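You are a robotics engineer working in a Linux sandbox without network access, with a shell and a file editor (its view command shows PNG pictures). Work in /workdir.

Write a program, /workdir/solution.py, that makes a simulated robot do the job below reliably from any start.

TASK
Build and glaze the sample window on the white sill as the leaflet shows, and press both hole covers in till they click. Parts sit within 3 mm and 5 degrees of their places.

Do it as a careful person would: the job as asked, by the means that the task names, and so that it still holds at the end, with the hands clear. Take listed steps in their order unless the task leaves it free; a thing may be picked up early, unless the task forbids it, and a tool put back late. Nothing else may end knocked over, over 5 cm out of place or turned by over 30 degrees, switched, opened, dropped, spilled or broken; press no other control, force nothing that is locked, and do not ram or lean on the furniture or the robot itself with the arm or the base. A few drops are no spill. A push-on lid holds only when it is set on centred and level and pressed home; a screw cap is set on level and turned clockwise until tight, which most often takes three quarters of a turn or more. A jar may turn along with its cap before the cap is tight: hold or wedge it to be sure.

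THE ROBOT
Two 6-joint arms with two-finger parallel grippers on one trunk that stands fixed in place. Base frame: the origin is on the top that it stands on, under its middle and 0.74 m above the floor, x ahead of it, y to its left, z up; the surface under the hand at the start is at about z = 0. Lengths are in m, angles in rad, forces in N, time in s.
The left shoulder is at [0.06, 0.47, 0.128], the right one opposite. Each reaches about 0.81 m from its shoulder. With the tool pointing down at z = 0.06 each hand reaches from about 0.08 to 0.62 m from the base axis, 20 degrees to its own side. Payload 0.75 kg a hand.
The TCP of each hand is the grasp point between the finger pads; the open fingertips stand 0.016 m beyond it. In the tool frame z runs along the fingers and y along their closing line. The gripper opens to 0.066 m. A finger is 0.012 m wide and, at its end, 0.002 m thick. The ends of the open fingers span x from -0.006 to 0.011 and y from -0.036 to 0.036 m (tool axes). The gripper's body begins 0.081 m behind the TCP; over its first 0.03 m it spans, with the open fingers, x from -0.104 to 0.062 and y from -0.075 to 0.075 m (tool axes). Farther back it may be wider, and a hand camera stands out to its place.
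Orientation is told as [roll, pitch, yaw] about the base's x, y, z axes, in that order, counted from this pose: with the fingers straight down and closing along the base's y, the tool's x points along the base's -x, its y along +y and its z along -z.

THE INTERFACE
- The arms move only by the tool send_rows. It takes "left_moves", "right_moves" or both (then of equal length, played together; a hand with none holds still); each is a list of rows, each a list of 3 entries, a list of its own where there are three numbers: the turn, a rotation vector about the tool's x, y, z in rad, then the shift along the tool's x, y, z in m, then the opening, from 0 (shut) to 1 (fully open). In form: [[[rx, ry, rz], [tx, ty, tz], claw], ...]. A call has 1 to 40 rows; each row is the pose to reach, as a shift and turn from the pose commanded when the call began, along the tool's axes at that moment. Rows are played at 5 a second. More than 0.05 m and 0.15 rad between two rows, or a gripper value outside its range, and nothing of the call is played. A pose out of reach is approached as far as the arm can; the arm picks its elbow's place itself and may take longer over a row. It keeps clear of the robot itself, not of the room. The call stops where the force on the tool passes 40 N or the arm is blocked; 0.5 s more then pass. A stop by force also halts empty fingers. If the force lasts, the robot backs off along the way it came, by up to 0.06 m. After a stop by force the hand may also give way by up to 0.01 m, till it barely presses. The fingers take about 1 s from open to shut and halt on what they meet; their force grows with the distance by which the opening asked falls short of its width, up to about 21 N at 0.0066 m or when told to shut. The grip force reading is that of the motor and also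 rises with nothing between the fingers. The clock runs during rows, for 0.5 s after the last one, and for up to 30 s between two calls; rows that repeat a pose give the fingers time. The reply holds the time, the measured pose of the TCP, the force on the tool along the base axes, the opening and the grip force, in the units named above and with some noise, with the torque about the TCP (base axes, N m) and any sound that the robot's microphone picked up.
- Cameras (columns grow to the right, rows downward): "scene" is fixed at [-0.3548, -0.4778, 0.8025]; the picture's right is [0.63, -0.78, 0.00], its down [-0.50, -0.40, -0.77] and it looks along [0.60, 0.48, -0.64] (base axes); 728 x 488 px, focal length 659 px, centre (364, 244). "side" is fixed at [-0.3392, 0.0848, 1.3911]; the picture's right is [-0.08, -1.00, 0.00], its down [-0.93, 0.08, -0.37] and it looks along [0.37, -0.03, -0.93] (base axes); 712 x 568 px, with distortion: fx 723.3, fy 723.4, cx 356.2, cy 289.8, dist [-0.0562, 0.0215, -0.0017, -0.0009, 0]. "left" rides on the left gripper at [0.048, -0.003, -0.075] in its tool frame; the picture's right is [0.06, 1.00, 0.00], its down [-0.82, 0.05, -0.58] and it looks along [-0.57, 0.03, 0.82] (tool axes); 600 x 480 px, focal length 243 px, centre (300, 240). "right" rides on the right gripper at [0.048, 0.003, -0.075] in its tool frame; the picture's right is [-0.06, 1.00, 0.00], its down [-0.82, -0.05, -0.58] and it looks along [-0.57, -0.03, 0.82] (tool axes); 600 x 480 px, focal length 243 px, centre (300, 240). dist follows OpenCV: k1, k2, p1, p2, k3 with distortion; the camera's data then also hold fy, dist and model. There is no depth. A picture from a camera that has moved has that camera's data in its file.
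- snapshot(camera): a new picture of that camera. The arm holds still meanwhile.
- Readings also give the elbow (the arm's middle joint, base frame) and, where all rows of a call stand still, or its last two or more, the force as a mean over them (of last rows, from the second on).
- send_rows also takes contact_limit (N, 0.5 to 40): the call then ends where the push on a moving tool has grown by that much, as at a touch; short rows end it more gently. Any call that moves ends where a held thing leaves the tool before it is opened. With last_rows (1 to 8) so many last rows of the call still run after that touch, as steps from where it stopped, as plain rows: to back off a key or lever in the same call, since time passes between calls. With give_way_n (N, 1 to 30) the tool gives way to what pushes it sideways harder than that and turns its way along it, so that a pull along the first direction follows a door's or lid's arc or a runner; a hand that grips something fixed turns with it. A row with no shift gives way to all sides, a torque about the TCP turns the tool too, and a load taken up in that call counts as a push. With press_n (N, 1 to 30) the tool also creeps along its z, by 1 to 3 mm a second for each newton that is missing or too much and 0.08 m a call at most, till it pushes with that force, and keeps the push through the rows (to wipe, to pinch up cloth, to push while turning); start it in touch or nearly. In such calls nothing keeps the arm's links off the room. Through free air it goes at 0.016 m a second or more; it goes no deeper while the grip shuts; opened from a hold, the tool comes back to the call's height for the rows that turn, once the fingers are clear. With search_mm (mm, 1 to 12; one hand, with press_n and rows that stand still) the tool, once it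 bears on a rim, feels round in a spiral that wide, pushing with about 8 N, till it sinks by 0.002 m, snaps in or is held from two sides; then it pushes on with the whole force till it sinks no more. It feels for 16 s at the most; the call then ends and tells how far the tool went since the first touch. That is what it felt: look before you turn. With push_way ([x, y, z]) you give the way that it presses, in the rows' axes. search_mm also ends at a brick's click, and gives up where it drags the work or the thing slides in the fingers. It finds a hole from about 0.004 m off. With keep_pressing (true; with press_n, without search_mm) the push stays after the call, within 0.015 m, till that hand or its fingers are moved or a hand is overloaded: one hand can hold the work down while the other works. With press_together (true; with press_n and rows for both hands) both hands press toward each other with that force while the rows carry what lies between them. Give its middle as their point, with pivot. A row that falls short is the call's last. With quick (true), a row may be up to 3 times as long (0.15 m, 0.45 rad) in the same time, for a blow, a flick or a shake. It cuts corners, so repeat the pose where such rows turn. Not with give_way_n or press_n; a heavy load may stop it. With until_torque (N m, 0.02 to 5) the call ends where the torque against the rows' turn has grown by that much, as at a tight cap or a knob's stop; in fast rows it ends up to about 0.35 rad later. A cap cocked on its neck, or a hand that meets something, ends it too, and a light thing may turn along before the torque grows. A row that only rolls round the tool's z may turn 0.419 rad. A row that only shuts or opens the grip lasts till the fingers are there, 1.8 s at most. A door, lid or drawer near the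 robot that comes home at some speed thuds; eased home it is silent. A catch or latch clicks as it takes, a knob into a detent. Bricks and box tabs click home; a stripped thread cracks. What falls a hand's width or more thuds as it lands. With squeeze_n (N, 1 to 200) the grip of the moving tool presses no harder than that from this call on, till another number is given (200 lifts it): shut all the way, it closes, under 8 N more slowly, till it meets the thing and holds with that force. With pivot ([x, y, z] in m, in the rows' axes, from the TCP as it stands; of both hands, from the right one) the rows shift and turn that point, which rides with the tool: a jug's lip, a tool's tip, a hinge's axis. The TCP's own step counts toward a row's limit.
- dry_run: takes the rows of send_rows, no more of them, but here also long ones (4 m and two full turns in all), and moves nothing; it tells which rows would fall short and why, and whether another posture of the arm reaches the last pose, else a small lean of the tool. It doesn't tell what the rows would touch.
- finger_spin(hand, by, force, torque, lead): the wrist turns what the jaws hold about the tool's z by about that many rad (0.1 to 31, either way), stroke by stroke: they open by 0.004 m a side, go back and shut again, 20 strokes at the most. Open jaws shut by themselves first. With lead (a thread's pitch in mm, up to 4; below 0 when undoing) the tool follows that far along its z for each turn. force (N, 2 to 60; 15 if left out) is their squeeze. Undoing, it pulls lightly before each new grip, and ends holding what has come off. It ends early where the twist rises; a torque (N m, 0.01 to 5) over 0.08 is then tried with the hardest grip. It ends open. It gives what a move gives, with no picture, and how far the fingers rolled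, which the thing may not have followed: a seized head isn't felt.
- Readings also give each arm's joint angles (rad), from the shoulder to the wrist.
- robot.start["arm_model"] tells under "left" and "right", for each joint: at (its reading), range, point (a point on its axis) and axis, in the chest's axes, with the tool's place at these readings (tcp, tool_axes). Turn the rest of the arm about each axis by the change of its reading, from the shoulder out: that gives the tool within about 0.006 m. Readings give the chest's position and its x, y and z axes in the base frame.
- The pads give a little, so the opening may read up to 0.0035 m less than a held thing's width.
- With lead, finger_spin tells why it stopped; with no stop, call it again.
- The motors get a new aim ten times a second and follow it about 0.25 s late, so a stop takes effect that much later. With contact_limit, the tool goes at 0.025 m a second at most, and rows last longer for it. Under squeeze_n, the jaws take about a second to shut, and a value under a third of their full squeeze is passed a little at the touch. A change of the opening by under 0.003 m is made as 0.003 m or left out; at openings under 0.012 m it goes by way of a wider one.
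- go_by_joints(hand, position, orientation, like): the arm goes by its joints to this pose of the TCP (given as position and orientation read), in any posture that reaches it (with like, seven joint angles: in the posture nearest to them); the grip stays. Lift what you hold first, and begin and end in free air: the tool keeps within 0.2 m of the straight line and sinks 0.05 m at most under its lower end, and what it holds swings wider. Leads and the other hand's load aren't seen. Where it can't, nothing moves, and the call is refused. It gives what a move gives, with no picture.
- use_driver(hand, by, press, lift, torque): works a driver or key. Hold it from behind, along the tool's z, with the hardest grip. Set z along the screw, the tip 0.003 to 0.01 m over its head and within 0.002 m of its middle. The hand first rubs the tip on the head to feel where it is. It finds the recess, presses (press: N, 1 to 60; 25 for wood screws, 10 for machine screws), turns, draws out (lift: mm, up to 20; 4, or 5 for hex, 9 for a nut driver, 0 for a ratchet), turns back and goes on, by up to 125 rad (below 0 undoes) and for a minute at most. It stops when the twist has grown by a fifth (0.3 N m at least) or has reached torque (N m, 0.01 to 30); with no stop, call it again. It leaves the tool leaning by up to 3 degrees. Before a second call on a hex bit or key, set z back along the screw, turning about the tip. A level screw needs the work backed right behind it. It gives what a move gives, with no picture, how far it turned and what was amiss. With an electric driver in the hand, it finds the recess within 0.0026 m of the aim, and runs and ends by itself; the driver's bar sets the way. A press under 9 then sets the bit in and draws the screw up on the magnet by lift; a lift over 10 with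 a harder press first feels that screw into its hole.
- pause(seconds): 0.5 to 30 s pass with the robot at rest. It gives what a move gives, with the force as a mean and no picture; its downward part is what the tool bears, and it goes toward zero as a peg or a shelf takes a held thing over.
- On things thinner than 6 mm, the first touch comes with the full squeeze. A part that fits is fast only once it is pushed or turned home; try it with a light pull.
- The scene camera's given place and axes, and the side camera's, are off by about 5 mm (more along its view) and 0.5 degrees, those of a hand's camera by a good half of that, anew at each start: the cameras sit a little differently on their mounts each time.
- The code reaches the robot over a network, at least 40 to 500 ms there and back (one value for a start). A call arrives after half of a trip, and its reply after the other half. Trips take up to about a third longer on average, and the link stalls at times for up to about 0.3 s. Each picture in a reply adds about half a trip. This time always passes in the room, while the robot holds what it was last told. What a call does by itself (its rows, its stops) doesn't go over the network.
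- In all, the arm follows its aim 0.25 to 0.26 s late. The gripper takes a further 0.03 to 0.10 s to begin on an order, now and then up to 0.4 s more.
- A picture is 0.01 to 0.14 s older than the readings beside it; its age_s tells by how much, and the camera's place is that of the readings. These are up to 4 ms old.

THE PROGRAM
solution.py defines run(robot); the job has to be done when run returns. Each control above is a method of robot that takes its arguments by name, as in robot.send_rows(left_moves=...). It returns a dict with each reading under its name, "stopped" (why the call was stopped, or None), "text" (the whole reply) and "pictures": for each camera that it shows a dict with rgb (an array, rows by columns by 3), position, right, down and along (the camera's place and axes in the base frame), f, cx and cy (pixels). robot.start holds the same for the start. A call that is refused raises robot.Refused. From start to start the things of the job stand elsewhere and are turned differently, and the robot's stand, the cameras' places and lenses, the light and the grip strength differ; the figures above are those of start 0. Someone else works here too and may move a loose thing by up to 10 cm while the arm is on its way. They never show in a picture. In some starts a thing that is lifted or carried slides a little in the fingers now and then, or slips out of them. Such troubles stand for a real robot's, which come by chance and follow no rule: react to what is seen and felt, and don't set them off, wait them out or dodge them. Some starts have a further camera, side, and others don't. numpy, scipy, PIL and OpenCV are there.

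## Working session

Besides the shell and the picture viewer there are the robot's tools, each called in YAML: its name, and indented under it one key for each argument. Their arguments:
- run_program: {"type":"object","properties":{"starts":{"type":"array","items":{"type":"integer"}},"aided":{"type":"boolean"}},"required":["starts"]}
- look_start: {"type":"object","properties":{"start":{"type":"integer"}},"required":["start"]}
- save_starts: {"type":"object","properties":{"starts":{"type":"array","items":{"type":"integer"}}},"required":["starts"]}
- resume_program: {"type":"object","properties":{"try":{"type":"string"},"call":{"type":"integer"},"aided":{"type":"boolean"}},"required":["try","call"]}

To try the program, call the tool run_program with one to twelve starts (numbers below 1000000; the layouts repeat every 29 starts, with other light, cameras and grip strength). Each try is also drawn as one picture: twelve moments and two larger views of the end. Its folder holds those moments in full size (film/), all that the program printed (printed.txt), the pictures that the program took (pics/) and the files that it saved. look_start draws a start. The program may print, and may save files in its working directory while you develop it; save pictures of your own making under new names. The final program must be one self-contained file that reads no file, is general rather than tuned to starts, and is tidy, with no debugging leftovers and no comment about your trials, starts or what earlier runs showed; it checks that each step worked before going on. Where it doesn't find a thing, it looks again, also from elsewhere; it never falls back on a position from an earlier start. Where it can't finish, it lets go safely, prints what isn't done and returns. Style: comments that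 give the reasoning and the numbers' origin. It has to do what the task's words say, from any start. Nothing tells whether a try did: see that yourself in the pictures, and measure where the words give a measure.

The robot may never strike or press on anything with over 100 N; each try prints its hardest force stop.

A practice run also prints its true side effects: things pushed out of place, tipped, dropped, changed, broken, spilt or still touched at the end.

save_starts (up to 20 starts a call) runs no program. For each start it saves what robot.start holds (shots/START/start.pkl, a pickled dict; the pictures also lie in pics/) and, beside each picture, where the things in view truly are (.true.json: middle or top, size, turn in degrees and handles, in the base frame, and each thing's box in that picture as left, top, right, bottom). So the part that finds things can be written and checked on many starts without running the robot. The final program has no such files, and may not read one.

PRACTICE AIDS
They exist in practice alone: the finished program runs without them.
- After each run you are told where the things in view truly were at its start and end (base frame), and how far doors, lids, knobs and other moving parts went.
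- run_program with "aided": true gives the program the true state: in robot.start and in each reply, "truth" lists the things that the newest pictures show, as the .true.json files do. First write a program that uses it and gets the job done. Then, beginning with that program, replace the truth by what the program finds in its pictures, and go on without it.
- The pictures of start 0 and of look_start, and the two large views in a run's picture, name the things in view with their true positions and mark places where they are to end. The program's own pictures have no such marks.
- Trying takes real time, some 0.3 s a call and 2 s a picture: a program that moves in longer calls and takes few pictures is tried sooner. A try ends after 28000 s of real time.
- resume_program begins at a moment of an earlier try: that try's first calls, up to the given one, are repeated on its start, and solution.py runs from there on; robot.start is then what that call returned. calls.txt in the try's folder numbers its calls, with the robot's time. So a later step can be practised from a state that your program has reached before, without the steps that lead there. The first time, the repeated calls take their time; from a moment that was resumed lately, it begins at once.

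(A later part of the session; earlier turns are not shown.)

```bash
cd /workdir; cat src/30_vision.py
```

```text
# ---------------------------------------------------------------------------
# Pictures
# ---------------------------------------------------------------------------

# Corners of a finger's outline in the tool frame, y counted outward from the pad: the tip's
# near and far corner, a point up the inner edge and one up the outer edge.
FINGER_CORNERS = np.array([[8.21, 0.65, 16.62], [-1.17, -0.07, 14.73],
                           [-24.62, 6.47, -50.0], [16.47, 19.38, -25.0]]) * MM


def finger_corners(gap, side):
    return (FINGER_CORNERS + [0, gap / 2, 0]) * [1, side, 1]


def ramp(value, zero, one):
    return np.clip((value - zero) / (one - zero), 0, 1)


def given_pose(picture):
    axes = np.array([picture['right'], picture['down'], picture['along']], float).T
    pose = shift(*picture['position'])
    pose[:3, :3] = Rotation.from_matrix(axes).as_matrix()
    return pose


class View:
    """One picture, as a pinhole camera would have taken it."""

    def __init__(self, picture, arm=None):
        self.rgb = np.ascontiguousarray(picture['rgb'], np.uint8)
        self.focal = picture['f']
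        self.centre = np.array([picture['cx'], picture['cy']]) - 0.5    # pixel i spans i .. i + 1
        if picture.get('dist') is not None:
            lens = np.array([[self.focal, 0, self.centre[0]], [0, self.focal, self.centre[1]], [0, 0, 1]])
            self.rgb = cv2.undistort(self.rgb, lens, np.asarray(picture['dist'], float))
        self.size = np.array(self.rgb.shape[1::-1])
        self.given = given_pose(picture)
        self.arm = arm
        self.free = np.pad(np.ones(self.size[::-1] - 8, bool), 4)       # pixels that show the room
        if arm is not None:
            self.joints, self.gap = arm.joints_for_camera(self.given), arm.gap
            self.mask_fingers()

    @property
    def pose(self):
        """Where the camera was, by the arm's present calibration."""
        if self.arm is None:
            return self.given
        return forward(self.arm.shoulder, self.joints + self.arm.offsets) @ self.arm.mount

    def project(self, points):
        """Pixels for points in the camera's frame."""
        return points[..., :2] / np.maximum(points[..., 2:], 1e-3) * self.focal + self.centre

    def pixels(self, points):
        """Rows, columns and whether the picture shows the room there."""
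        uv = np.clip(self.project(points), 0, self.size - 1).round().astype(int)
        rows, columns = uv[..., 1], uv[..., 0]
        return rows, columns, self.free[rows, columns] & (points[..., 2] > 0.02)

    def mask_fingers(self):
        mask = np.pad(np.zeros(self.size[::-1] - 2, np.uint8), 1, constant_values=1)
        for side in (-1, 1):
            near, far, inner, outer = finger_corners(self.gap, side)
            outline = [outer + [0, side * 0.15, 0], outer, near, far, inner]
            uv = self.project(apply(inverse(self.arm.mount), outline))
            uv[-1] = uv[-2] + (uv[-1] - uv[-2]) * 2     # the inner edge runs on out of the picture
            cv2.fillPoly(mask, [np.vstack([uv, [uv[0, 0], uv[-1, 1]]]).round().astype(np.int32)], 1)
        mask[-25:] = 1      # the gripper's body may show along the lower border
        self.free = cv2.dilate(mask, np.ones((7, 7), np.uint8)) == 0

    def tone(self):
        """Near-logarithmic brightness, so that edges count alike in light and shade."""
        return np.log(self.rgb.astype(np.float32) + 25) * 100

    def classes(self):
        """How well each pixel fits each colour class, 0 to 255."""
        light = np.log(cv2.GaussianBlur(self.rgb.astype(np.float32), (0, 0), 0.7) + 4)
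        green, yellow = light[..., 1] - light[..., 0], light[..., 1] - light[..., 2]
        bright = light[..., 1]
        # The green table is the white balance: it reads 0.42 and 0.14 where grey reads 0 and 0.
        table = self.free & (green > 0.25) & (yellow > -0.05) & (yellow < 0.4) & (bright > 3.7)
        if table.sum() > 2000:
            green = green - np.clip(np.median(green[table]) - 0.42, -0.12, 0.12)
            yellow = yellow - np.clip(np.median(yellow[table]) - 0.16, -0.12, 0.12)
        bright = bright - (np.median(bright[table]) if table.sum() > 2000 else 4.7)
        plain = ramp(green, 0.25, 0.17) * ramp(green, -0.3, -0.2) * ramp(np.abs(yellow), 0.28, 0.18)
        maps = [None] * 8
        maps[TABLE] = ramp(green, 0.17, 0.25) * ramp(yellow, -0.14, -0.04)
        maps[RED] = ramp(green, -0.5, -0.7)
        maps[WOOD] = ramp(green, -0.02, -0.12) * ramp(green, -0.7, -0.5) * ramp(yellow, 0.15, 0.25)
        maps[BLUE] = ramp(yellow, -0.12, -0.26) * ramp(green, 0.1, 0.25)
        maps[WHITE] = plain * ramp(bright, -0.3, 0.1)
        maps[GREY] = plain * ramp(bright, -1.2, -0.9)
        maps[BLACK] = plain * ramp(bright, -0.2, -0.55)
        maps[PLAIN] = plain
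        return (np.array(maps) * 255).astype(np.uint8)


def hidden(points, eye, boxes, shrink=0.15 * MM):
    """Whether the line from each point to the eye passes through one of the boxes."""
    way = eye - points
    way = np.where(np.abs(way) < 1e-9, 1e-9, way)[:, None]
    a = (boxes[None, :, :, 0] + shrink - points[:, None]) / way
    b = (boxes[None, :, :, 1] - shrink - points[:, None]) / way
    enter, leave = np.minimum(a, b).max(2), np.maximum(a, b).min(2)
    return ((leave > enter) & (leave > 0) & (enter < 1)).any(1)


def blocked(points, eye, blockers):
    """Whether other things, given as (shape, pose), stand between the points and the eye."""
    out = np.zeros(len(points), bool)
    for shape, pose in blockers:
        back = inverse(pose)
        out |= hidden(apply(back, points), apply(back, eye), shape.bulk, -0.5 * MM)
    return out


def colour_score(view, shape, poses, keep=slice(None)):
    """For poses in the camera's frame: the share of marks in the right colour less the share
    in a wrong one. Marks that can't be seen count for nothing."""
    rows, columns, seen = view.pixels(apply(poses, shape.marks[keep]))
    return (seen * (view.classes[shape.colours[keep], rows, columns] / 127.5 - 1)).mean(-1)


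def climb(score, start, spread, rounds=7, count=250):
    """Maximise a rough score by sampling ever closer round the best tenth of the samples."""
    random = np.random.default_rng(0)
    middle, spread = np.array(start, float), np.array(spread, float)
    for _ in range(rounds):
        tries = middle + spread * random.standard_normal((count, len(middle)))
        tries[0] = middle
        best = tries[np.argsort(-score(tries))[:count // 10]]
        middle, spread = best.mean(0), 0.75 * best.std(0) + 0.25 * spread
    return middle, float(score(middle[None])[0])


# ---------------------------------------------------------------------------
# Fitting a shape's edges to pictures
# ---------------------------------------------------------------------------

def outline_edges(view, shape, pose):
    """The shape's own edges, and the outlines that its round pieces have in this view."""
    edges, earlier = [shape.edges], []
    for body in shape.bodies:
        uv = view.project(apply(pose, body)).astype(np.float32)
        hull = cv2.convexHull(uv, returnPoints=False)[:, 0]
        pairs = np.stack([hull, np.roll(hull, -1)], 1)
        keep = [all(cv2.pointPolygonTest(other, tuple(map(float, uv[pair].mean(0))), True) < -0.5
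                    for other in earlier) for pair in pairs]
        edges.append(body[pairs[keep]])
        earlier.append(uv[hull])
    return np.concatenate(edges)


def edge_samples(view, camera, shape, pose, blockers=(), spacing=4.0):
    """Visible points on the shape's edges, with their pixels and the edges' normals there."""
    seen_as = inverse(camera) @ pose
    edges = outline_edges(view, shape, seen_as)
    way = edges[:, 1] - edges[:, 0]
    ends = [np.clip(view.project(apply(seen_as, edges[:, i])), -300, 900) for i in (0, 1)]
    counts = np.maximum((norm(ends[1] - ends[0]) / spacing).round().astype(int), 1)
    edge = np.repeat(np.arange(len(edges)), counts)
    along = (np.arange(len(edge)) - np.repeat(np.cumsum(counts) - counts, counts) + 0.5) / counts[edge]
    points, way = edges[edge, 0] + along[:, None] * way[edge], way[edge]
    keep = view.pixels(apply(seen_as, points))[2]
    points, way = points[keep], way[keep]
    keep = ~hidden(points, inverse(seen_as)[:3, 3], shape.solids)
    points, way = points[keep], way[keep]
    keep = ~blocked(apply(pose, points), camera[:3, 3], blockers)
    points, way = points[keep], way[keep]
    uv = view.project(apply(seen_as, points))
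    step = view.project(apply(seen_as, points + 1e-3 * way)) - uv
    return points, uv, np.stack([-step[:, 1], step[:, 0]], 1) / (norm(step)[:, None] + 1e-12)


def cross_sections(tone, uv, normals, reach):
    """The picture's slope across each edge, in half pixels from -reach to reach."""
    steps = np.arange(-reach - 1, reach + 1.01, 0.5)
    tangents = normals[:, ::-1] * [1, -1]
    section = 0
    for aside in (-1.5, -0.5, 0.5, 1.5):
        at = (uv[:, None] + steps[:, None] * normals[:, None] + aside * tangents[:, None]).astype(np.float32)
        section = section + cv2.remap(tone, at[..., 0], at[..., 1], cv2.INTER_CUBIC,
                                      borderMode=cv2.BORDER_REPLICATE) / 4
    return steps[1:-1], section[:, 2:] - section[:, :-2]


def best_peak(steps, slope, reach):
    """Offset and strength of the strongest slope, with nearer ones preferred."""
    inner = slope[:, 1:-1]
    peak = (inner >= slope[:, :-2]) & (inner > slope[:, 2:]) & (inner > 3)      # 3: above the grain
    merit = np.where(peak, np.sqrt(np.abs(inner)) * np.exp(-0.5 * (steps[1:-1] / (0.7 * reach)) ** 2), 0)
    i, j = np.arange(len(slope)), merit.argmax(1) + 1
    a, b, c = slope[i, j - 1], slope[i, j], slope[i, j + 1]
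    offset = steps[j] + np.clip(0.25 * (a - c) / np.minimum(a - 2 * b + c, -1e-6), -0.5, 0.5)
    return offset, np.where(merit.max(1) > 0, b, 0)


def twist_jacobian(view, frame, points, normals):
    """Pixels along the normals for a twist about frame (its pose in the camera's frame)."""
    depth = points[:, 2:]
    pull = np.hstack([normals / depth, -(normals * points[:, :2]).sum(1)[:, None] / depth ** 2]) * view.focal
    return np.hstack([pull @ frame[:3, :3], np.cross(points - frame[:3, 3], pull) @ frame[:3, :3]])


class Fit:
    """pose; information about a twist in the fit's frame; support: the share of the visible
    edge that was found; found: how many samples that is."""

    def __init__(self, pose, information, support, found):
        self.pose, self.information, self.support, self.found = pose, information, support, found
        self.merit = support * min(found / 14, 1)       # a few samples prove nothing
        self.gain = found - 0.35 * found / max(support, 0.01)      # beyond what chance would find


def fit_edges(shape, pose, sights, frame, sigma, reaches=(6, 4, 3, 2), blockers=()):
    """Move the pose till the shape's edges lie on the pictures' edges.

    sights are (view, camera pose). The pose is expected to be right to sigma, as a twist about
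    frame. Each round searches reach pixels to both sides of every edge."""
    prior = np.diag(1 / np.asarray(sigma, float) ** 2)
    held, twist = inverse(frame) @ pose, np.zeros(6)
    for reach in reaches:
        matches = []
        for view, camera in sights:
            points, uv, normals = edge_samples(view, camera, shape, pose, blockers)
            if len(points):
                steps, slope = cross_sections(view.tone, uv, normals, reach)
                offset, strength = best_peak(steps, np.sqrt((slope ** 2).mean(2)), reach)
                matches.append((view, inverse(camera), points, uv + offset[:, None] * normals, normals, strength))
        if not matches:
            return Fit(pose, np.zeros((6, 6)), 0.0, 0.0)
        strength = np.concatenate([m[5] for m in matches])
        for _ in range(4):
            moved = frame @ shift(*twist[:3])
            jacobian, misses = [], []
            for view, back, points, goal, normals, _ in matches:
                seen = apply(back @ pose, points)
                jacobian.append(twist_jacobian(view, back @ moved, seen, normals))
                misses.append(((view.project(seen) - goal) * normals).sum(1))
            jacobian, misses = np.vstack(jacobian), np.concatenate(misses)
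            # Neighbouring samples err alike, so each counts as if it were good to reach / 2 pixels.
            weight = np.minimum(strength / 12, 1) / (1 + (4 * misses / reach) ** 2) * (2 / reach) ** 2
            information = jacobian.T @ (jacobian * weight[:, None])
            twist = twist - np.linalg.solve(information + prior, jacobian.T @ (weight * misses) + prior @ twist)
            pose = frame @ from_twist(twist) @ held
    hits = np.minimum(strength / 8, 1) * np.exp(-0.5 * (misses / 0.7) ** 2)
    return Fit(pose, information, float(hits.mean()), float(hits.sum()))


def best_fit(fits, enough=1.0):
    """The best supported of these fits; they are worked out only till one is good enough."""
    best = None
    for fit in fits:
        if best is None or fit.merit > best.merit:
            best = fit
        if best.merit > enough:
            break
    return best


def fit_mount(view, mount):
    """The camera's true place on the hand, from where the dark, open fingers show."""
    edges = []
    for side in (-1, 1):
        near, far, inner, outer = finger_corners(view.gap, side)
        # Each edge runs so that its normal points away from the finger.
        edges += [pair[::side] for pair in ((near, far), (far, inner), (outer, near))]
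    points = np.vstack([np.linspace(a, b, int(norm(b - a) / MM) + 2)[1:-1] for a, b in edges])
    ways = np.vstack([np.tile(b - a, (int(norm(b - a) / MM), 1)) for a, b in edges])
    tone = view.tone.mean(2)
    # For the wide search the brightness is capped, which leaves the fingers' outline as the
    # only strong edge.
    capped = np.minimum(tone, np.median(tone[~view.free]) + 55)
    prior = np.diag(1 / np.array([2.5 * MM] * 3 + [0.004] * 3) ** 2)    # the stated mounting errors
    twist = np.zeros(6)
    for reach in (20, 14, 10, 6, 4, 3, 2, 2):
        back = from_twist(twist) @ inverse(mount)
        uv = view.project(apply(back, points))
        step = view.project(apply(back, points + 1e-3 * ways)) - uv
        normals = np.stack([-step[:, 1], step[:, 0]], 1) / norm(step)[:, None]
        sections = cross_sections(capped if reach > 3 else tone, uv, normals, reach)
        offset, strength = best_peak(*sections, 10 * reach)
        strength = strength * ((uv > 3) & (uv < view.size - 4)).all(1)
        goal = uv + offset[:, None] * normals
        for _ in range(3):
            seen = apply(from_twist(twist) @ inverse(mount), points)
            misses = ((view.project(seen) - goal) * normals).sum(1)
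            jacobian = twist_jacobian(view, np.eye(4), seen, normals)
            weight = np.minimum(strength / 12, 1) / (1 + (4 * misses / reach) ** 2) * (2 / reach) ** 2
            information = jacobian.T @ (jacobian * weight[:, None])
            twist = twist - np.linalg.solve(information + prior, jacobian.T @ (weight * misses) + prior @ twist)
    hits = (strength > 6) & (np.abs(misses) < 0.7)
    return Fit(mount @ inverse(from_twist(twist)), information / 10 + prior, hits.mean(), hits.sum())
```

```bash
cd /workdir; cat src/40_arm.py src/50_room.py
```

```text
# ---------------------------------------------------------------------------
# The arms
# ---------------------------------------------------------------------------

FULL_GAP = 0.066
# The hand cameras' nominal places in the tool frame, as the start pictures give them.
MOUNTS = {'left': from_twist([0.0476, -0.0028, -0.0755, -0.4901, -0.4616, 1.4592]),
          'right': from_twist([0.0476, 0.0028, -0.0755, -0.4691, -0.4981, 1.5740])}


class Link:
    """The robot, with its newest readings."""

    def __init__(self, robot):
        self.robot, self.readings = robot, robot.start

    def call(self, name, **arguments):
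        try:
            reply = getattr(self.robot, name)(**arguments)
        except self.robot.Refused as refusal:
            raise Trouble(f'{name} was refused: {refusal}') from refusal
        if 'left_position' in reply:
            self.readings = reply
        return reply


class Arm:
    """One arm. Poses and joints are true ones unless they are called read or aim: the true
    joints are the read ones plus offsets, which calibration finds."""

    def __init__(self, link, side):
        self.link, self.side = link, side
        start = link.robot.start
        self.shoulder = np.add(start['chest position'], start['arm_model'][side]['point'][1]).round(3)
        self.offsets = np.zeros(6)
        self.mount = MOUNTS[side]
        # A picture's camera place differs from the tool's reading by a fixed shift.
        seen = given_pose(start['pictures'][side]) @ inverse(MOUNTS[side])
        self.camera_bias = shift(*(self.read_pose() - seen)[:3, 3])
        self.start_afresh()
        self.opening = FULL_GAP
        self.holding = None

    def start_afresh(self):
        """At the start and after a stop, the robot aims at where the hand is read."""
        self.aim = self.read_joints()
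        self.lag = np.zeros(6)      # by how much the joints would rest behind the aim without friction
        self.doubt = 10.0           # the variance of lag, in units of one move's scatter

    def reading(self, name):
        return self.link.readings[f'{self.side}_{name}']

    @property
    def gap(self):
        return self.reading('finger_gap')

    def read_pose(self):
        pose = shift(*self.reading('position'))
        pose[:3, :3] = Rotation.from_euler('xyz', self.reading('orientation')).as_matrix()
        return pose @ TOOL_DOWN

    def read_joints(self):
        q = solve_joints(self.shoulder, self.read_pose())
        if np.isnan(q).any():       # fully stretched: the coarser joint readings will do
            q = np.array(self.reading('joint angles'))[[0, 1, 3, 4, 5, 6]]
            q = q * ([-1, 1, 1, -1, 1, -1] if self.side == 'left' else 1)
        return q

    def joints_for_camera(self, camera):
        q = solve_joints(self.shoulder, self.camera_bias @ camera @ inverse(MOUNTS[self.side]))
        return self.read_joints() if np.isnan(q).any() else q

    def joints(self):
        return self.read_joints() + self.offsets

    def pose(self):
        return forward(self.shoulder, self.joints())

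    def solve(self, tool):
        return solve_joints(self.shoulder, tool)

    def look(self):
        return View(self.link.call('snapshot', camera=self.side)['pictures'][self.side], self)

    def dead_band(self):
        """How far each joint's aim must lead it before friction lets it move (rad), measured with
        small steps in free air. The shoulder's friction grows with its load, so with the reach."""
        reach = norm((apply(self.pose(), [0, 0, -HAND_LENGTH]) - self.shoulder)[:2])
        return np.array([2.6, max(30 * reach, 6.0), 7.0, 3.0, 3.6, 2.7]) * 1e-3

    def rows(self, aims):
        poses = inverse(forward(self.shoulder, self.aim)) @ forward(self.shoulder, aims)
        claw = float(np.clip(self.opening / FULL_GAP, 0, 1))
        return [[twist[3:].tolist(), twist[:3].tolist(), claw] for twist in to_twist(poses)]

    def play(self, aims, free=True, **options):
        """Send rows of aimed joints; tells why the robot stopped, if it did.

        A move that ends free of touch tells the lag. Each move also scatters by about 0.6 mm,
        which must not be chased, so the lag is averaged over the moves in one posture."""
        for first in range(0, len(aims), 40):
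            part = np.array(aims[first:first + 40])
            expected = before = self.read_joints()
            reply = self.link.call('send_rows', **{f'{self.side}_moves': self.rows(part)}, **options)
            if reply['stopped'] or 'out of reach' in reply['text']:
                self.start_afresh()
                return reply['stopped'] or 'out of reach'
            self.aim, band = part[-1], self.dead_band()
            for rest in part - self.lag:
                expected = np.clip(expected, rest - band, rest + band)
            self.doubt += 0.2 + (norm(expected - before) / 0.15) ** 2
            if free:
                self.lag = self.lag + (expected - self.read_joints()) * self.doubt / (self.doubt + 1)
                self.doubt /= self.doubt + 1
        return None

    def allowed(self, goal):
        """Whether the robot, which keeps its own distance from its body, would go down to this pose."""
        over = self.solve(shift(z=np.array([0.2, 0.1, 0])) @ goal) - self.offsets
        if np.isnan(over).any():
            return False
        aims = np.vstack([np.linspace(self.aim, over[0], 14)[1:], over[1:]])
        reply = self.link.call('dry_run', **{f'{self.side}_moves': self.rows(aims)})
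        short = re.search(r'fall short: row ([\d, ]+)', reply['text'])
        return not short or str(len(aims)) not in re.findall(r'\d+', short.group(1))

    def follow(self, path, speed=0.03):
        """Move through these joints with at most speed metres a row, easing in and out."""
        path = np.vstack([self.aim, np.asarray(path) - self.offsets + self.lag])
        fine = np.vstack([np.linspace(a, b, 8, endpoint=False) for a, b in zip(path, path[1:])] + [path[-1]])
        poses = forward(self.shoulder, fine)
        steps = to_twist(inverse(poses[:-1]) @ poses[1:])
        # A row may turn 0.15 rad; 0.12 leaves room for the bends between the fine steps.
        rows = np.maximum.reduce([norm(steps[:, :3]) / speed, norm(steps[:, 3:]) / 0.12,
                                  np.abs(np.diff(fine, axis=0)).max(1) / 0.12]) + 1e-6
        along = np.r_[0, np.cumsum(rows)]
        for count in range(1, 400):
            pace = np.minimum(np.minimum(np.arange(1, count + 1), np.arange(count, 0, -1)) / 2.5, 1)
            if pace.sum() >= along[-1]:
                break
        marks = np.cumsum(pace) / pace.sum() * along[-1]
        return self.play(np.stack([np.interp(marks, along, fine[:, j]) for j in range(6)], 1))

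    def grip(self, opening):
        """Take the strain off the joints, so that the hand stays put, then move the fingers."""
        self.play([self.read_joints() + self.lag], free=False)
        self.opening = float(np.clip(opening, 0, FULL_GAP))
        self.play([self.aim], free=False)

    def glide(self, goal, pace=0.012, **options):
        """Straight to goal from where the hand has got to, with each joint's lag and dead band
        made up for."""
        pose, q = self.pose(), self.joints()
        twist = to_twist(inverse(pose) @ goal)
        count = int(max(norm(twist[:3]) / pace, norm(twist[3:]) / 0.06)) + 1
        steps = self.solve(pose @ from_twist(np.linspace(0, twist, count + 1)[1:])) - q
        if np.isnan(steps).any() or np.abs(np.diff(steps, axis=0, prepend=0)).max() > 0.4:
            return 'out of reach'
        push = self.dead_band() * np.clip(steps / 0.002, -1, 1)
        return self.play(self.read_joints() + self.lag + steps + push, **options)


# ---------------------------------------------------------------------------
# What stands where, and how the hands get past it
# ---------------------------------------------------------------------------

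# Boxes round the hand in the tool frame, from its outline as the other hand's camera sees it.
# For a finger, y counts outward from its pad.
FINGER_BOXES = np.array([box(-3, 9.5, 0, 2.5, 12, 16.5), box(-6, 11, 0, 4.5, 6, 12), box(-9, 13, 0, 8, 0, 6),
                         box(-13, 15, 0, 13, -12, 0), box(-19, 19, 1, 19, -25, -12),
                         box(-29, 28, 3, 27, -73, -25)]) * MM
# The fingers' slide, the lump on its back, the camera and the wrist, each with 3 mm to spare.
BODY_BOXES = np.array([box(-33, 28, 0, 78, -108, -73), box(-110, -33, 0, 26, -142, -92),
                       box(28, 65, 0, 13, -97, -70), box(-45, 42, 0, 45, -230, -108)]) * MM
TRAVEL_FLOOR = 0.125        # over the tallest loose part, which someone may have moved unseen
SIGHT = np.array([-0.21, 0, 0.978])     # from the camera, the middle of what the fingers leave free


def hand_boxes(gap):
    """The half of the hand at y > 0; the other half mirrors it."""
    return np.vstack([FINGER_BOXES + np.array([0, gap / 2, 0])[:, None], BODY_BOXES])


def box_corners(boxes):
    return np.array([corner for b in boxes for corner in itertools.product(*b)])


def box_distance(points, boxes):
    """For stacks of points (.. x n x 3): the least distance to the boxes, below 0 inside."""
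    least = np.full(points.shape[:-2], np.inf)
    if points.shape[-2]:
        for bounds in boxes:
            out = np.abs(points - bounds.mean(1)) - (bounds[:, 1] - bounds[:, 0]) / 2
            least = np.minimum(least, (norm(np.maximum(out, 0)) + np.minimum(out.max(-1), 0)).min(-1))
    return least


def near_points(points, centres, radius):
    """Those points that lie within the box round the centres, widened by radius."""
    centres = centres.reshape(-1, 3)
    return points[((points > centres.min(0) - radius) & (points < centres.max(0) + radius)).all(1)]


def hand_clearance(tools, gap, points):
    """For a stack of tool poses: how far the hand is from the points."""
    out = np.empty(len(tools))
    for first in range(0, len(tools), 8):
        some = tools[first:first + 8]
        local = apply(inverse(some), near_points(points, apply(some, [-0.015, 0, -0.11]), 0.17))
        local[..., 1] = np.abs(local[..., 1])
        out[first:first + 8] = box_distance(local, hand_boxes(gap))
    return out


def hand_corners(tools, gap):
    corners = box_corners(hand_boxes(gap))
    return apply(tools, np.vstack([corners, corners * [1, -1, 1]]))


def hand_height(tools, gap):
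    return hand_corners(tools, gap)[..., 2].min(-1)


def part_clearance(shape, poses, points):
    """For a stack of a part's poses: how far it is from the points."""
    points = near_points(points, apply(poses, shape.corners), 0.04)
    return box_distance(apply(inverse(poses), points), shape.bulk)


class Thing:
    """A shape at a pose (None while it is not known)."""

    def __init__(self, shape, pose=None, fixed=False):
        self.shape, self.pose, self.fixed = shape, pose, fixed
        self.in_hand = None     # its pose in the tool's frame, while it is held


class Room:
    def __init__(self, robot):
        self.link = Link(robot)
        self.arms = [Arm(self.link, 'left'), Arm(self.link, 'right')]
        self.things = [Thing(STAND, np.eye(4), fixed=True)]

    def other(self, arm):
        return self.arms[arm is self.arms[0]]

    def blockers(self, *but):
        return [(t.shape, t.pose) for t in self.things
                if t.pose is not None and t.in_hand is None and t not in but]

    def obstacles(self, *but):
        return np.vstack([apply(pose, shape.skin) for shape, pose in self.blockers(*but)])

    def hand(self, arm):
        """A hand as something that blocks the view."""
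        half = hand_boxes(arm.gap)
        boxes = np.vstack([half, np.sort(half * np.array([1, -1, 1])[:, None])]) / MM
        return Shape('hand', [], boxes, [], boxes, spacing=1), arm.pose()

    def arm_points(self, arm):
        """Points on an arm's hand, on what it holds and on its forearm."""
        elbow, _, tool = arm_frames(arm.shoulder, arm.joints())
        half = np.vstack([box_skin(b, 0.025) for b in hand_boxes(arm.gap)])
        forearm = box_skin(np.array(box(-40, 40, -40, 40, -40, 300)) * MM, 0.03)
        points = [apply(tool, half), apply(tool, half * [1, -1, 1]),
                  apply(elbow @ turn(1, arm.joints()[2]), forearm)]
        if arm.holding:
            points.append(apply(tool @ arm.holding.in_hand, arm.holding.shape.skin))
        return np.vstack(points)

    def lowest(self, arm, tools):
        """The height of the lowest corner of the hand and of what it holds."""
        height = hand_height(tools, arm.opening)
        if arm.holding:
            held = apply(tools @ arm.holding.in_hand, arm.holding.shape.corners)
            height = np.minimum(height, held[..., 2].min(-1))
        return height

    def from_walls(self, elbows, tools):
        """Walls stand behind the table and to its right, well beyond the outermost thing on it."""
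        places = np.array([pose[:2, 3] for _, pose in self.blockers()])
        back, right = max(0.72, places[:, 0].max() + 0.13), min(-0.61, places[:, 1].min() - 0.13)
        # The upper arm's top swings out backward when the hand is drawn in.
        corners = np.concatenate([hand_corners(tools, FULL_GAP), apply(elbows, [[-0.065, 0, 0]])], -2)
        return np.minimum(back - corners[..., 0].max(-1), corners[..., 1].min(-1) - right)

    def clearance(self, arm, joints, points, gap=None):
        """For a stack of joint angles: the least room round the hand, its load and the forearm.
        With a gap, for the bare hand opened that far, and leaving the table aside."""
        elbows, wrists, tools = arm_frames(arm.shoulder, joints)
        if gap is None:
            room = np.minimum(hand_clearance(tools, max(arm.gap, arm.opening), points), self.lowest(arm, tools))
        else:
            room = hand_clearance(tools, gap, points)
        room = np.minimum(room, self.from_walls(elbows, tools))
        tall = points[points[:, 2] > min(wrists[:, 2, 3].min(), elbows[:, 2, 3].min()) - 0.07][::3]
        tall = tall[norm(tall[:, :2] - arm.shoulder[:2]) > 0.21]     # not the arm's own foot
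        forearm = np.array([box(-35, 35, -35, 35, -300, 0)]) * MM
        room = np.minimum(room, box_distance(apply(inverse(wrists), tall), forearm))
        if arm.holding and gap is None:
            room = np.minimum(room, part_clearance(arm.holding.shape, tools @ arm.holding.in_hand, points))
        return room

    def rise(self, arm, q, floor):
        """Joints that take the hand straight up till nothing of it is under floor; where the
        arm is too short for that, it draws in toward its shoulder."""
        tool, path = forward(arm.shoulder, q), [q]
        climb_by = floor - self.lowest(arm, tool)
        for up in np.linspace(0, climb_by, int(max(climb_by, 0) / 0.025 + 1.9))[1:]:
            wrist = apply(shift(z=up) @ tool, [0, 0, -HAND_LENGTH]) - arm.shoulder
            spare = np.sqrt(max(0.588 ** 2 - wrist[2] ** 2, 0.01)) / norm(wrist[:2])
            q = arm.solve(shift(*(wrist[:2] * min(spare - 1, 0)), up) @ tool)
            if not np.isnan(q).any():
                path.append(np.clip(q, JOINT_LOW, JOINT_HIGH))
        return path

    def routes(self, arm, start, goal):
        """Ways from start to goal, the shorter ones first."""
        ends = forward(arm.shoulder, np.array([start, goal]))
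        if norm(ends[0, :2, 3] - ends[1, :2, 3]) < 0.09 or self.lowest(arm, ends).min() > TRAVEL_FLOOR:
            yield [start, goal]
        for drawn_in in (False, True):
            for floor in TRAVEL_FLOOR + np.array([0.005, 0.04, 0.075, 0.11, 0.16]):
                up, down = self.rise(arm, start, floor), self.rise(arm, goal, floor)[::-1]
                if not drawn_in:
                    yield up + down
                    continue
                # Shoulder and elbow of a posture 0.35 m out and high over everything.
                for share in (0.5, 0.0, 1.0):
                    a, b = up[-1].copy(), down[0].copy()
                    a[1:5] = b[1:5] = [-0.15, 1.35, 0, 1.94]
                    if share != 0.5:
                        a[5] = b[5] = a[5] * share + b[5] * (1 - share)
                    yield up + [a, b] + down

    def route(self, arm, goal):
        """The first route that keeps a wide margin, else a narrow one. The margin shrinks
        toward ends that are tight themselves."""
        points = np.vstack([self.obstacles(), self.arm_points(self.other(arm))])
        start, narrow = arm.joints(), None
        tight = self.clearance(arm, np.array([start, goal]), points)
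        for vias in self.routes(arm, start, goal):
            path = np.vstack([np.linspace(a, b, int(np.abs(b - a).max() / 0.04) + 2)
                              for a, b in zip(vias, vias[1:])])
            gone = np.r_[0, np.cumsum(np.abs(np.diff(path, axis=0)).max(1))] * 0.4
            near_ends = np.minimum(tight[0] + 0.1 * gone, tight[1] + 0.1 * (gone[-1] - gone)) - 0.003
            room = self.clearance(arm, path, points)
            if (room >= np.minimum(near_ends, 0.018)).all():
                return vias[1:]
            if narrow is None and (room >= np.minimum(near_ends - 0.002, 0.006)).all():
                narrow = vias[1:]
        return narrow

    def travel(self, arm, goal):
        """Take the hand to these joint angles."""
        route = self.route(arm, goal)
        if route is None:
            raise Trouble(f'no free way for the {arm.side} hand')
        stopped = arm.follow(route)
        if stopped:
            raise Trouble(stopped)

    def park(self, arm):
        """Out of the other arm's way, high over its own side of the table."""
        side = np.sign(arm.shoulder[1])
        goal = arm.solve(shift(0.34, side * 0.45, 0.29) @ TOOL_DOWN)
        if np.abs(arm.joints() - goal)[:3].max() > 0.1:
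            self.travel(arm, goal)

    def viewpoints(self, arm, target, distance, attitudes, cost, blockers, points):
        """Joint angles from which the camera sees target, with the tool in one of the
        attitudes, the cheapest first. points are what the arm has to keep off."""
        tools = attitudes.copy()
        tools[:, :3, 3] = target - tools[:, :3, :3] @ (arm.mount[:3, 3] + distance * SIGHT)
        joints = arm.solve(tools)
        cost = cost + 2 * np.maximum(0.7 - joints[:, 2], 0) + 0.05 * np.abs(joints - arm.joints()).sum(1)
        for i in sorted(np.flatnonzero(in_range(joints)), key=lambda k: cost[k]):
            eye = apply(tools[i], arm.mount[:3, 3])
            if (not blocked(target[None], eye, blockers)[0]
                    and self.clearance(arm, joints[i:i + 1], points)[0] > 0.022):
                yield joints[i]

    def go_to_any(self, arm, goals):
        """Tells whether the hand got to one of the first few of these joint angles."""
        for q in itertools.islice(goals, 4):
            if self.route(arm, q) is not None:
                self.travel(arm, q)
                return True
        return False

    def look_at(self, arm, target, distance, floor=0.0, yaw=None, pitch=0.0, but=()):
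        """A picture of target from above, or None if the hand can't get there. The hand leans
        away from its shoulder as far as it must to reach."""
        target = np.asarray(target, float)
        out = (target - arm.shoulder)[:2] / norm((target - arm.shoulder)[:2])
        yaws, leans = grid(np.arange(-180, 180, 15) * DEG, np.arange(0, 61, 10) * DEG)
        attitudes = (from_twist(np.outer(leans, [0, 0, 0, out[1], -out[0], 0]))
                     @ turn(2, yaws) @ turn(1, pitch) @ TOOL_DOWN)
        cost = 1.5 * leans + (0 if yaw is None else np.abs((yaws - yaw + np.pi) % (2 * np.pi) - np.pi))
        points = np.vstack([self.obstacles(), self.arm_points(self.other(arm))])
        goals = self.viewpoints(arm, target, distance, attitudes, cost, self.blockers(*but), points)
        high = (q for q in goals if self.lowest(arm, forward(arm.shoulder, q)) > floor)
        return arm.look() if self.go_to_any(arm, high) else None

    def watch(self, worker, target, heading, stroke):
        """Put the other hand's camera where it sees target from the side, as nearly along heading
        as it can, and clear of the worker, which is to go down by stroke."""
        arm = self.other(worker)
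        aside, leans, rolls = grid(np.arange(-60, 61, 15) * DEG, np.array([40, 55, 70]) * DEG,
                                   np.arange(0, 360, 30) * DEG)
        attitudes = turn(2, heading + aside) @ turn(1, -leans) @ turn(2, rolls) @ TOOL_DOWN
        cost = 1.5 * aside ** 2 + 0.5 * (70 * DEG - leans) + 0.3 * np.abs(np.sin(rolls))
        busy = self.arm_points(worker)
        points = np.vstack([self.obstacles(), busy, busy - [0, 0, stroke / 2], busy - [0, 0, stroke]])
        return any(self.go_to_any(arm, self.viewpoints(arm, target, distance, attitudes, cost,
                                                       [self.hand(worker)], points))
                   for distance in (0.22, 0.28))
```

```bash
cd /workdir; cat src/60_calib.py src/65_find.py src/70_survey.py
```

```text
# ---------------------------------------------------------------------------
# Calibration: the clamped sill is the gauge for both arms
# ---------------------------------------------------------------------------

# How far the true joints may be off the read ones (rad): 2 to 6 degrees at the tool in all.
OFFSET_SIGMA = np.array([0.015, 0.012, 0.015, 0.035, 0.035, 0.05])
# What no calibration explains: the play of the joints, seen 0.12 m before the camera.
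PLAY_SIGMA = np.array([0.3 * MM] * 3 + [0.002] * 3)


def flat_search(views, shape, xs, ys, yaws, spread):
    """The pose on the table that fits the colours best, and its mean score."""
    backs = [inverse(view.pose) for view in views]

    def score(tries):
        poses = flat_pose(*tries.T)
        return sum(colour_score(view, shape, back @ poses) for view, back in zip(views, backs)) / len(views)

    tries = np.stack(grid(xs, ys, yaws), 1)
    scores = np.concatenate([score(part) for part in np.array_split(tries, len(tries) // 2000 + 1)])
    best, merit = climb(score, tries[scores.argmax()], spread, rounds=5, count=150)
    return flat_pose(*best), merit


def twist_carrier(pose):
    """Takes a twist about pose into the frame in which pose is given."""
    out = np.zeros((6, 6))
    out[:3, :3] = out[3:, 3:] = pose[:3, :3]
    out[:3, 3:] = np.cross(pose[:3, 3], pose[:3, :3].T).T
    return out


class Calibration:
    """Finds the sill's pose, each arm's joint offsets and each camera's mount together."""

    def __init__(self, arms, jig):
        self.arms, self.jig = arms, jig
        self.first_guess = jig.pose
        self.fingers = {}           # side: the mount as the fingers show it
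        self.sightings = []         # arm, read joints, the sill's pose in the camera, weights

    def see_fingers(self, view):
        fit, side = fit_mount(view, MOUNTS[view.arm.side]), view.arm.side
        if side not in self.fingers or fit.support > self.fingers[side].support + 0.02:
            self.fingers[side] = fit
            view.arm.mount = fit.pose
            view.mask_fingers()

    def see_sill(self, view, blockers=()):
        """Add a picture of the sill; tells whether it could be used."""
        arm, jig = view.arm, self.jig.pose
        known = sum(sighting[0] is arm for sighting in self.sightings)
        camera = view.pose
        if known < 3:
            # The arm may still be degrees off: bring the colours to fit first.
            keep = ~hidden(JIG.marks, apply(inverse(jig), camera[:3, 3]), JIG.solids)

            def cameras(tries):
                return (shift(*tries[:, 6:].T) @ forward(arm.shoulder, view.joints + arm.offsets + tries[:, :6])
                        @ arm.mount)

            best, _ = climb(lambda tries: colour_score(view, JIG, inverse(cameras(tries)) @ jig, keep),
                            np.zeros(9), np.r_[OFFSET_SIGMA, 0.01, 0.01, 0.002], rounds=12, count=400)
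            camera = cameras(best[None])[0]
        fits = [fit_edges(JIG, jig, [(view, camera)], jig, [0.01] * 3 + [0.05] * 3, reaches, blockers)
                for reaches in ((12, 9, 7, 5, 3, 2, 2), (6, 5, 4, 3, 2, 2))]
        fit = max(fits, key=lambda f: f.found)
        if fit.support < 0.45 or fit.found < 100:
            return False
        carrier = twist_carrier(inverse(jig) @ camera @ shift(z=0.12))
        spread = 4 * np.linalg.inv(fit.information + np.eye(6)) + carrier @ np.diag(PLAY_SIGMA ** 2) @ carrier.T
        self.sightings.append((arm, view.joints, inverse(camera) @ fit.pose,
                               np.linalg.inv(np.linalg.cholesky(spread))))
        self.solve()
        return True

    def misses(self, x):
        """The weighted misses of all sightings (a row each) and of what was known before."""
        jig = self.first_guess @ shift(*x[:3]) @ turn(2, x[3])
        before = [x[:4] / [0.02, 0.02, 0.0005, 0.05]]
        rows = []
        for arm, (offsets, twist) in zip(self.arms, x[4:].reshape(2, 2, 6)):
            fingers = self.fingers[arm.side]
            before += [offsets / OFFSET_SIGMA, twist @ np.linalg.cholesky(fingers.information)]
            own = [sighting[1:] for sighting in self.sightings if sighting[0] is arm]
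            if own:
                joints, seen, weights = map(np.array, zip(*own))
                cameras = forward(arm.shoulder, joints + offsets) @ fingers.pose @ from_twist(twist)
                rows.append(np.einsum('nij,nj->ni', weights, to_twist(inverse(jig) @ cameras @ seen)))
        return np.vstack(rows), np.concatenate(before)

    def solve(self):
        x, trust = np.zeros(28), 1.0
        for step in range(6):
            def flat(at):
                rows, before = self.misses(at)
                return np.r_[(rows * trust).ravel(), before]

            here = flat(x)
            jacobian = np.array([(flat(x + 1e-6 * e) - here) / 1e-6 for e in np.eye(len(x))]).T
            x = x - np.linalg.lstsq(jacobian, here, rcond=None)[0]
            if step:    # a sighting that is far off the rest was a false fit
                trust = 1 / np.sqrt(1 + (norm(self.misses(x)[0])[:, None] / 5) ** 4)
        self.jig.pose = self.first_guess @ shift(*x[:3]) @ turn(2, x[3])
        for arm, (offsets, twist) in zip(self.arms, x[4:].reshape(2, 2, 6)):
            arm.offsets, arm.mount = offsets, self.fingers[arm.side].pose @ from_twist(twist)
        self.worst = norm(self.misses(x)[0])


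# ---------------------------------------------------------------------------
# Finding loose parts in several pictures at once
# ---------------------------------------------------------------------------

def resting(shape, axis=0, angle=0):
    """The shape tipped by angle (degrees) and set on the table, its middle over the origin."""
    pose = turn(axis, angle * DEG) @ shift(*-shape.middle)
    outline = np.vstack(shape.bodies) if shape.bodies else shape.corners
    return shift(z=-apply(pose, outline)[:, 2].min()) @ pose


# How each part can come to rest, upright first. A cover on its side leans on its stem.
RESTS = {shape: [resting(shape)] + [resting(shape, *tip) for tip in tips] for shape, tips in {
    SPIGOT: [(0, 90), (1, 90)],
    BLOCK: [(0, 90), (1, 90), (0, 180)],
    STILE: [(0, 90), (0, -90), (1, 90), (1, -90), (0, 180)],
    MULLION: [(0, 90), (1, 90), (0, 180)],
    RAIL: [(0, 90), (0, 180)],
    COVER: [(0, 180), (0, 90), (0, 57)],
    RACK: [], TRAY: []}.items()}


def resting_fit(shape, pose, sights, slack, reaches, blockers):
    """Fit a part that rests on something level: it may shift by slack, and turn about the upright."""
    frame = shift(*apply(pose, shape.middle))
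    return fit_edges(shape, pose, sights, frame, [slack, slack, MM, 0.005, 0.005, 0.1], reaches, blockers)


class Finder:
    """Colours tell where a part may be; its edges then tell whether it is, and how it is turned."""

    def __init__(self, room, views):
        self.room, self.views = room, views
        self.backs = [inverse(view.pose) for view in views]
        self.unexplained = [view.free.astype(np.uint8) for view in views]
        for shape, pose in room.blockers():
            self.explain(shape, pose)
        # Whatever rests on the table hides it, 8 mm up, from every side.
        cells = np.stack(grid(np.arange(-0.12, 0.68, 0.005), np.arange(-0.68, 0.66, 0.005), [0.008]), 1)
        self.cells = cells[self.score(cells[:, None], TABLE) < -0.25, :2]

    def explain(self, shape, pose):
        """Take a known thing's pixels out of the search."""
        for view, back, mask in zip(self.views, self.backs, self.unexplained):
            for corners in apply(back @ pose, box_corners(shape.bulk)).reshape(-1, 8, 3):
                if corners[:, 2].min() > 0.02:
                    outline = cv2.convexHull(view.project(corners).round().astype(np.int32))
                    cv2.fillConvexPoly(mask, outline, 0)
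                    cv2.polylines(mask, [outline], True, 0, 3)

    def score(self, marks, colours):
        """For sets of marks (sets x marks x 3): from 1 if many pictures show them in their colours,
        over 0 if none shows them, to -1. Beyond 0.6 m a part is too few pixels to tell."""
        votes, voters = 0.0, 0.7
        for view, back, mask in zip(self.views, self.backs, self.unexplained):
            points = apply(back, marks.reshape(-1, 3)).reshape(marks.shape)
            rows, columns, seen = view.pixels(points)
            seen = seen * mask[rows, columns] * (points[..., 2] < 0.6)
            votes = votes + (seen * (view.classes[colours, rows, columns] / 127.5 - 1)).mean(-1)
            voters = voters + seen.mean(-1)
        return votes / voters

    def candidates(self, shape, rest, count):
        """The count best (x, y, yaw) by colour, apart from one another."""
        marks = apply(rest, shape.marks)
        radius = norm(marks[:, :2]).max()
        taken = self.room.obstacles()
        cells = self.cells[cKDTree(taken[taken[:, 2] < 0.03, :2]).query(self.cells)[0] > 0.006]
        if not len(cells):
            return

        def score(tries, some=slice(None)):
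            return self.score(apply(flat_pose(*tries.T), marks[some]), shape.colours[some])

        yaws = np.linspace(0, np.pi, int(np.clip(radius / 0.005, 2, 30)), endpoint=False)
        middles = score(np.c_[cells, np.zeros(len(cells))], np.argsort(norm(marks[:, :2]))[:6])
        cells = cells[np.argsort(-middles)[:400]]
        tries = np.c_[np.repeat(cells, len(yaws), 0), np.tile(yaws, len(cells))]
        scores = score(tries, slice(None, None, 1 + len(marks) // 16))
        for _ in range(count):
            if scores.max() < -0.1:
                return
            best = tries[scores.argmax()]
            scores[norm(tries[:, :2] - best[:2]) < max(radius, 0.022)] = -1
            best, merit = climb(score, best, [0.003, 0.003, yaws[1] / 2], rounds=4, count=70)
            if merit > 0.15:
                yield best

    def sights(self, point):
        """The nearest few pictures that show point clear of known things."""
        sights = []
        for view, back, mask in zip(self.views, self.backs, self.unexplained):
            seen = apply(back, point + 0.008 * np.vstack([np.eye(3), -np.eye(3)]))
            rows, columns, shown = view.pixels(seen)
            share = (shown * (1 + mask[rows, columns])).mean() / 2
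            if share > 0.45:
                sights.append((norm(seen[0]) / share, view))
        return [(view, view.pose) for _, view in sorted(sights, key=lambda sight: sight[0])[:4]]

    def check(self, shapes, rest, place):
        """The best edge fit at a candidate. Colours can't tell a nearly square part's quarter
        turns apart, nor a stile from the mullion."""
        sights = self.sights(apply(flat_pose(*place) @ RESTS[shapes[0]][rest], shapes[0].middle))
        fits = []
        for shape in shapes:
            for quarter in range(QUARTERS.get(shape, 4) if rest == 0 else 4):
                pose = flat_pose(*place) @ turn(2, quarter * np.pi / 2) @ RESTS[shape][rest]
                fit = resting_fit(shape, pose, sights, 4 * MM, (5, 4, 3, 2, 2), self.room.blockers())
                fits.append((fit, shape))
        return max(fits, key=lambda pair: pair[0].gain)

    def find(self, things, upright=True):
        """Give these things, which look alike, their poses as far as the pictures show them."""
        shapes = list(dict.fromkeys(thing.shape for thing in things))
        found = [self.check(shapes if upright else [shape], rest, place)
                 for shape in shapes[:1 if upright else None]
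                 for rest in range(1 if upright else len(RESTS[shape]))
                 for place in self.candidates(shape, RESTS[shape][rest], len(things) + 2)]
        middles = []
        for fit, shape in sorted(found, key=lambda pair: -pair[0].gain):
            middle = apply(fit.pose, shape.middle)[:2]
            waiting = [thing for thing in things if thing.pose is None and thing.shape is shape]
            if fit.merit > 0.38 and waiting and all(norm(middle - other) > 0.02 for other in middles):
                waiting[0].pose = fit.pose
                middles.append(middle)
                self.explain(shape, fit.pose)

    def find_panes(self, panes, rack):
        """A pane stands in one of the rack's slots. The green one hardly shows against the table,
        so the colours only tell which slot holds the blue one."""
        slots = rack.pose @ shift(np.array([-1, 1]) * RACK_SLOT_X * MM, 0, RACK_FLOOR * MM) @ turn(2, np.pi / 2)
        blue = self.score(apply(slots, BLUE_PANE.marks), BLUE).argmax()
        for pane in panes:
            slot = slots[blue if pane.shape is BLUE_PANE else 1 - blue]
            sights = self.sights(apply(slot, [0, 0, 0.08]))
            fit = best_fit(fit_edges(pane.shape, slot @ shift(along * MM), sights, slot,
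                                     [6 * MM, 2 * MM, MM, 0.02, 0.005, 0.02], (5, 4, 3, 2, 2), [(RACK, rack.pose)])
                           for along in (0, -8, 8, -16, 16))
            if fit.merit > 0.38:
                pane.pose = fit.pose
        for pane in panes:
            if pane.pose is not None:
                self.explain(pane.shape, pane.pose)


QUARTERS = {SPIGOT: 2, BLOCK: 2, MULLION: 2, RAIL: 1, COVER: 1, RACK: 2, TRAY: 1}   # turns that look different


# ---------------------------------------------------------------------------
# Finding the things
# ---------------------------------------------------------------------------

class Survey:
    """Calibrates the arms and finds everything on the table."""

    def __init__(self, room):
        self.room = room
        self.views = []
        self.jig, self.leaflet = Thing(JIG, fixed=True), Thing(LEAFLET, fixed=True)
        self.rack, self.tray = Thing(RACK, fixed=True), Thing(TRAY, fixed=True)
        self.parts = [Thing(place.shape) for place in window()]
        room.things += [self.jig, self.leaflet, self.rack, self.tray] + self.parts
        self.calibration = None

    def first_look(self):
        """The sill and the leaflet, roughly, from where the cameras are at the start."""
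        room = self.room
        pictures = room.link.readings['pictures']
        hands = [View(pictures[arm.side], arm) for arm in room.arms]
        views = hands + [View(pictures[name]) for name in ('scene', 'side') if name in pictures]
        self.jig.pose, _ = flat_search(views, JIG, np.arange(0.16, 0.46, 0.008), np.arange(-0.25, 0.25, 0.012),
                                       np.arange(-3, 4) * 0.1, [0.005, 0.008, 0.05])
        self.calibration = Calibration(room.arms, self.jig)
        for view in hands:
            self.calibration.see_fingers(view)
        self.find_leaflet(views)

    def find_leaflet(self, views):
        self.leaflet.pose, _ = flat_search(views, LEAFLET, np.arange(0.33, 0.65, 0.01), np.arange(-0.3, 0.3, 0.02),
                                           np.arange(-4, 5) * 0.08, [0.008, 0.015, 0.05])

    def calibrate(self, arm):
        side = np.sign(arm.shoulder[1])
        # Along the sill toward the arm, distance, yaw and pitch: the joints' offsets can only
        # be told apart from postures that differ in all of them.
        for along, distance, yaw, pitch in ((0.10, 0.25, 0, 0), (0.14, 0.22, -90, 20), (0.02, 0.2, -75, -20),
                                            (0.12, 0.2, 20, -25), (0.17, 0.19, 90, 0), (0.08, 0.21, 150, 15)):
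            target = apply(self.jig.pose, [0, side * along, SILL_TOP * MM])
            for further in (0, 0.03, 0.06):
                view = self.room.look_at(arm, target, distance + further, TRAVEL_FLOOR, yaw=side * yaw * DEG,
                                         pitch=pitch * DEG, but=[self.jig])
                if view:
                    self.views.append(view)
                    self.calibration.see_fingers(view)
                    self.calibration.see_sill(view)
                    break

    def sweep(self, arm):
        """Pictures from high up that cover the arm's half of the table from two directions."""
        side = np.sign(arm.shoulder[1])
        for x, y, yaw in ((0.1, 0.1, 120), (0.06, 0.27, 0), (0.25, 0.25, 0), (0.42, 0.15, -20), (0.52, 0.38, 0),
                          (0.36, 0.55, 60), (0.38, 0.36, -90)):
            view = self.room.look_at(arm, [x, side * y, 0], 0.34, TRAVEL_FLOOR, yaw=side * yaw * DEG)
            if view:
                self.views.append(view)

    def missing(self, *shapes):
        return [part for part in self.parts if part.pose is None and (not shapes or part.shape in shapes)]

    def search(self, views, upright=True):
        """Look for the missing parts in these pictures, the large ones first: a small part's
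        colours also fit inside a large one."""
        finder = Finder(self.room, views)
        for thing in (self.rack, self.tray):
            if thing.pose is None:
                finder.find([thing])
        if self.missing(*PANES) and self.rack.pose is not None:
            finder.find_panes(self.missing(*PANES), self.rack)
        for shapes in ([RAIL], [STILE, MULLION], [BLOCK], [SPIGOT], [COVER]):
            if self.missing(*shapes):
                finder.find(self.missing(*shapes), upright)

    def run(self):
        self.first_look()
        for arm in self.room.arms:
            self.room.park(self.room.other(arm))
            self.calibrate(arm)
            self.sweep(arm)
```

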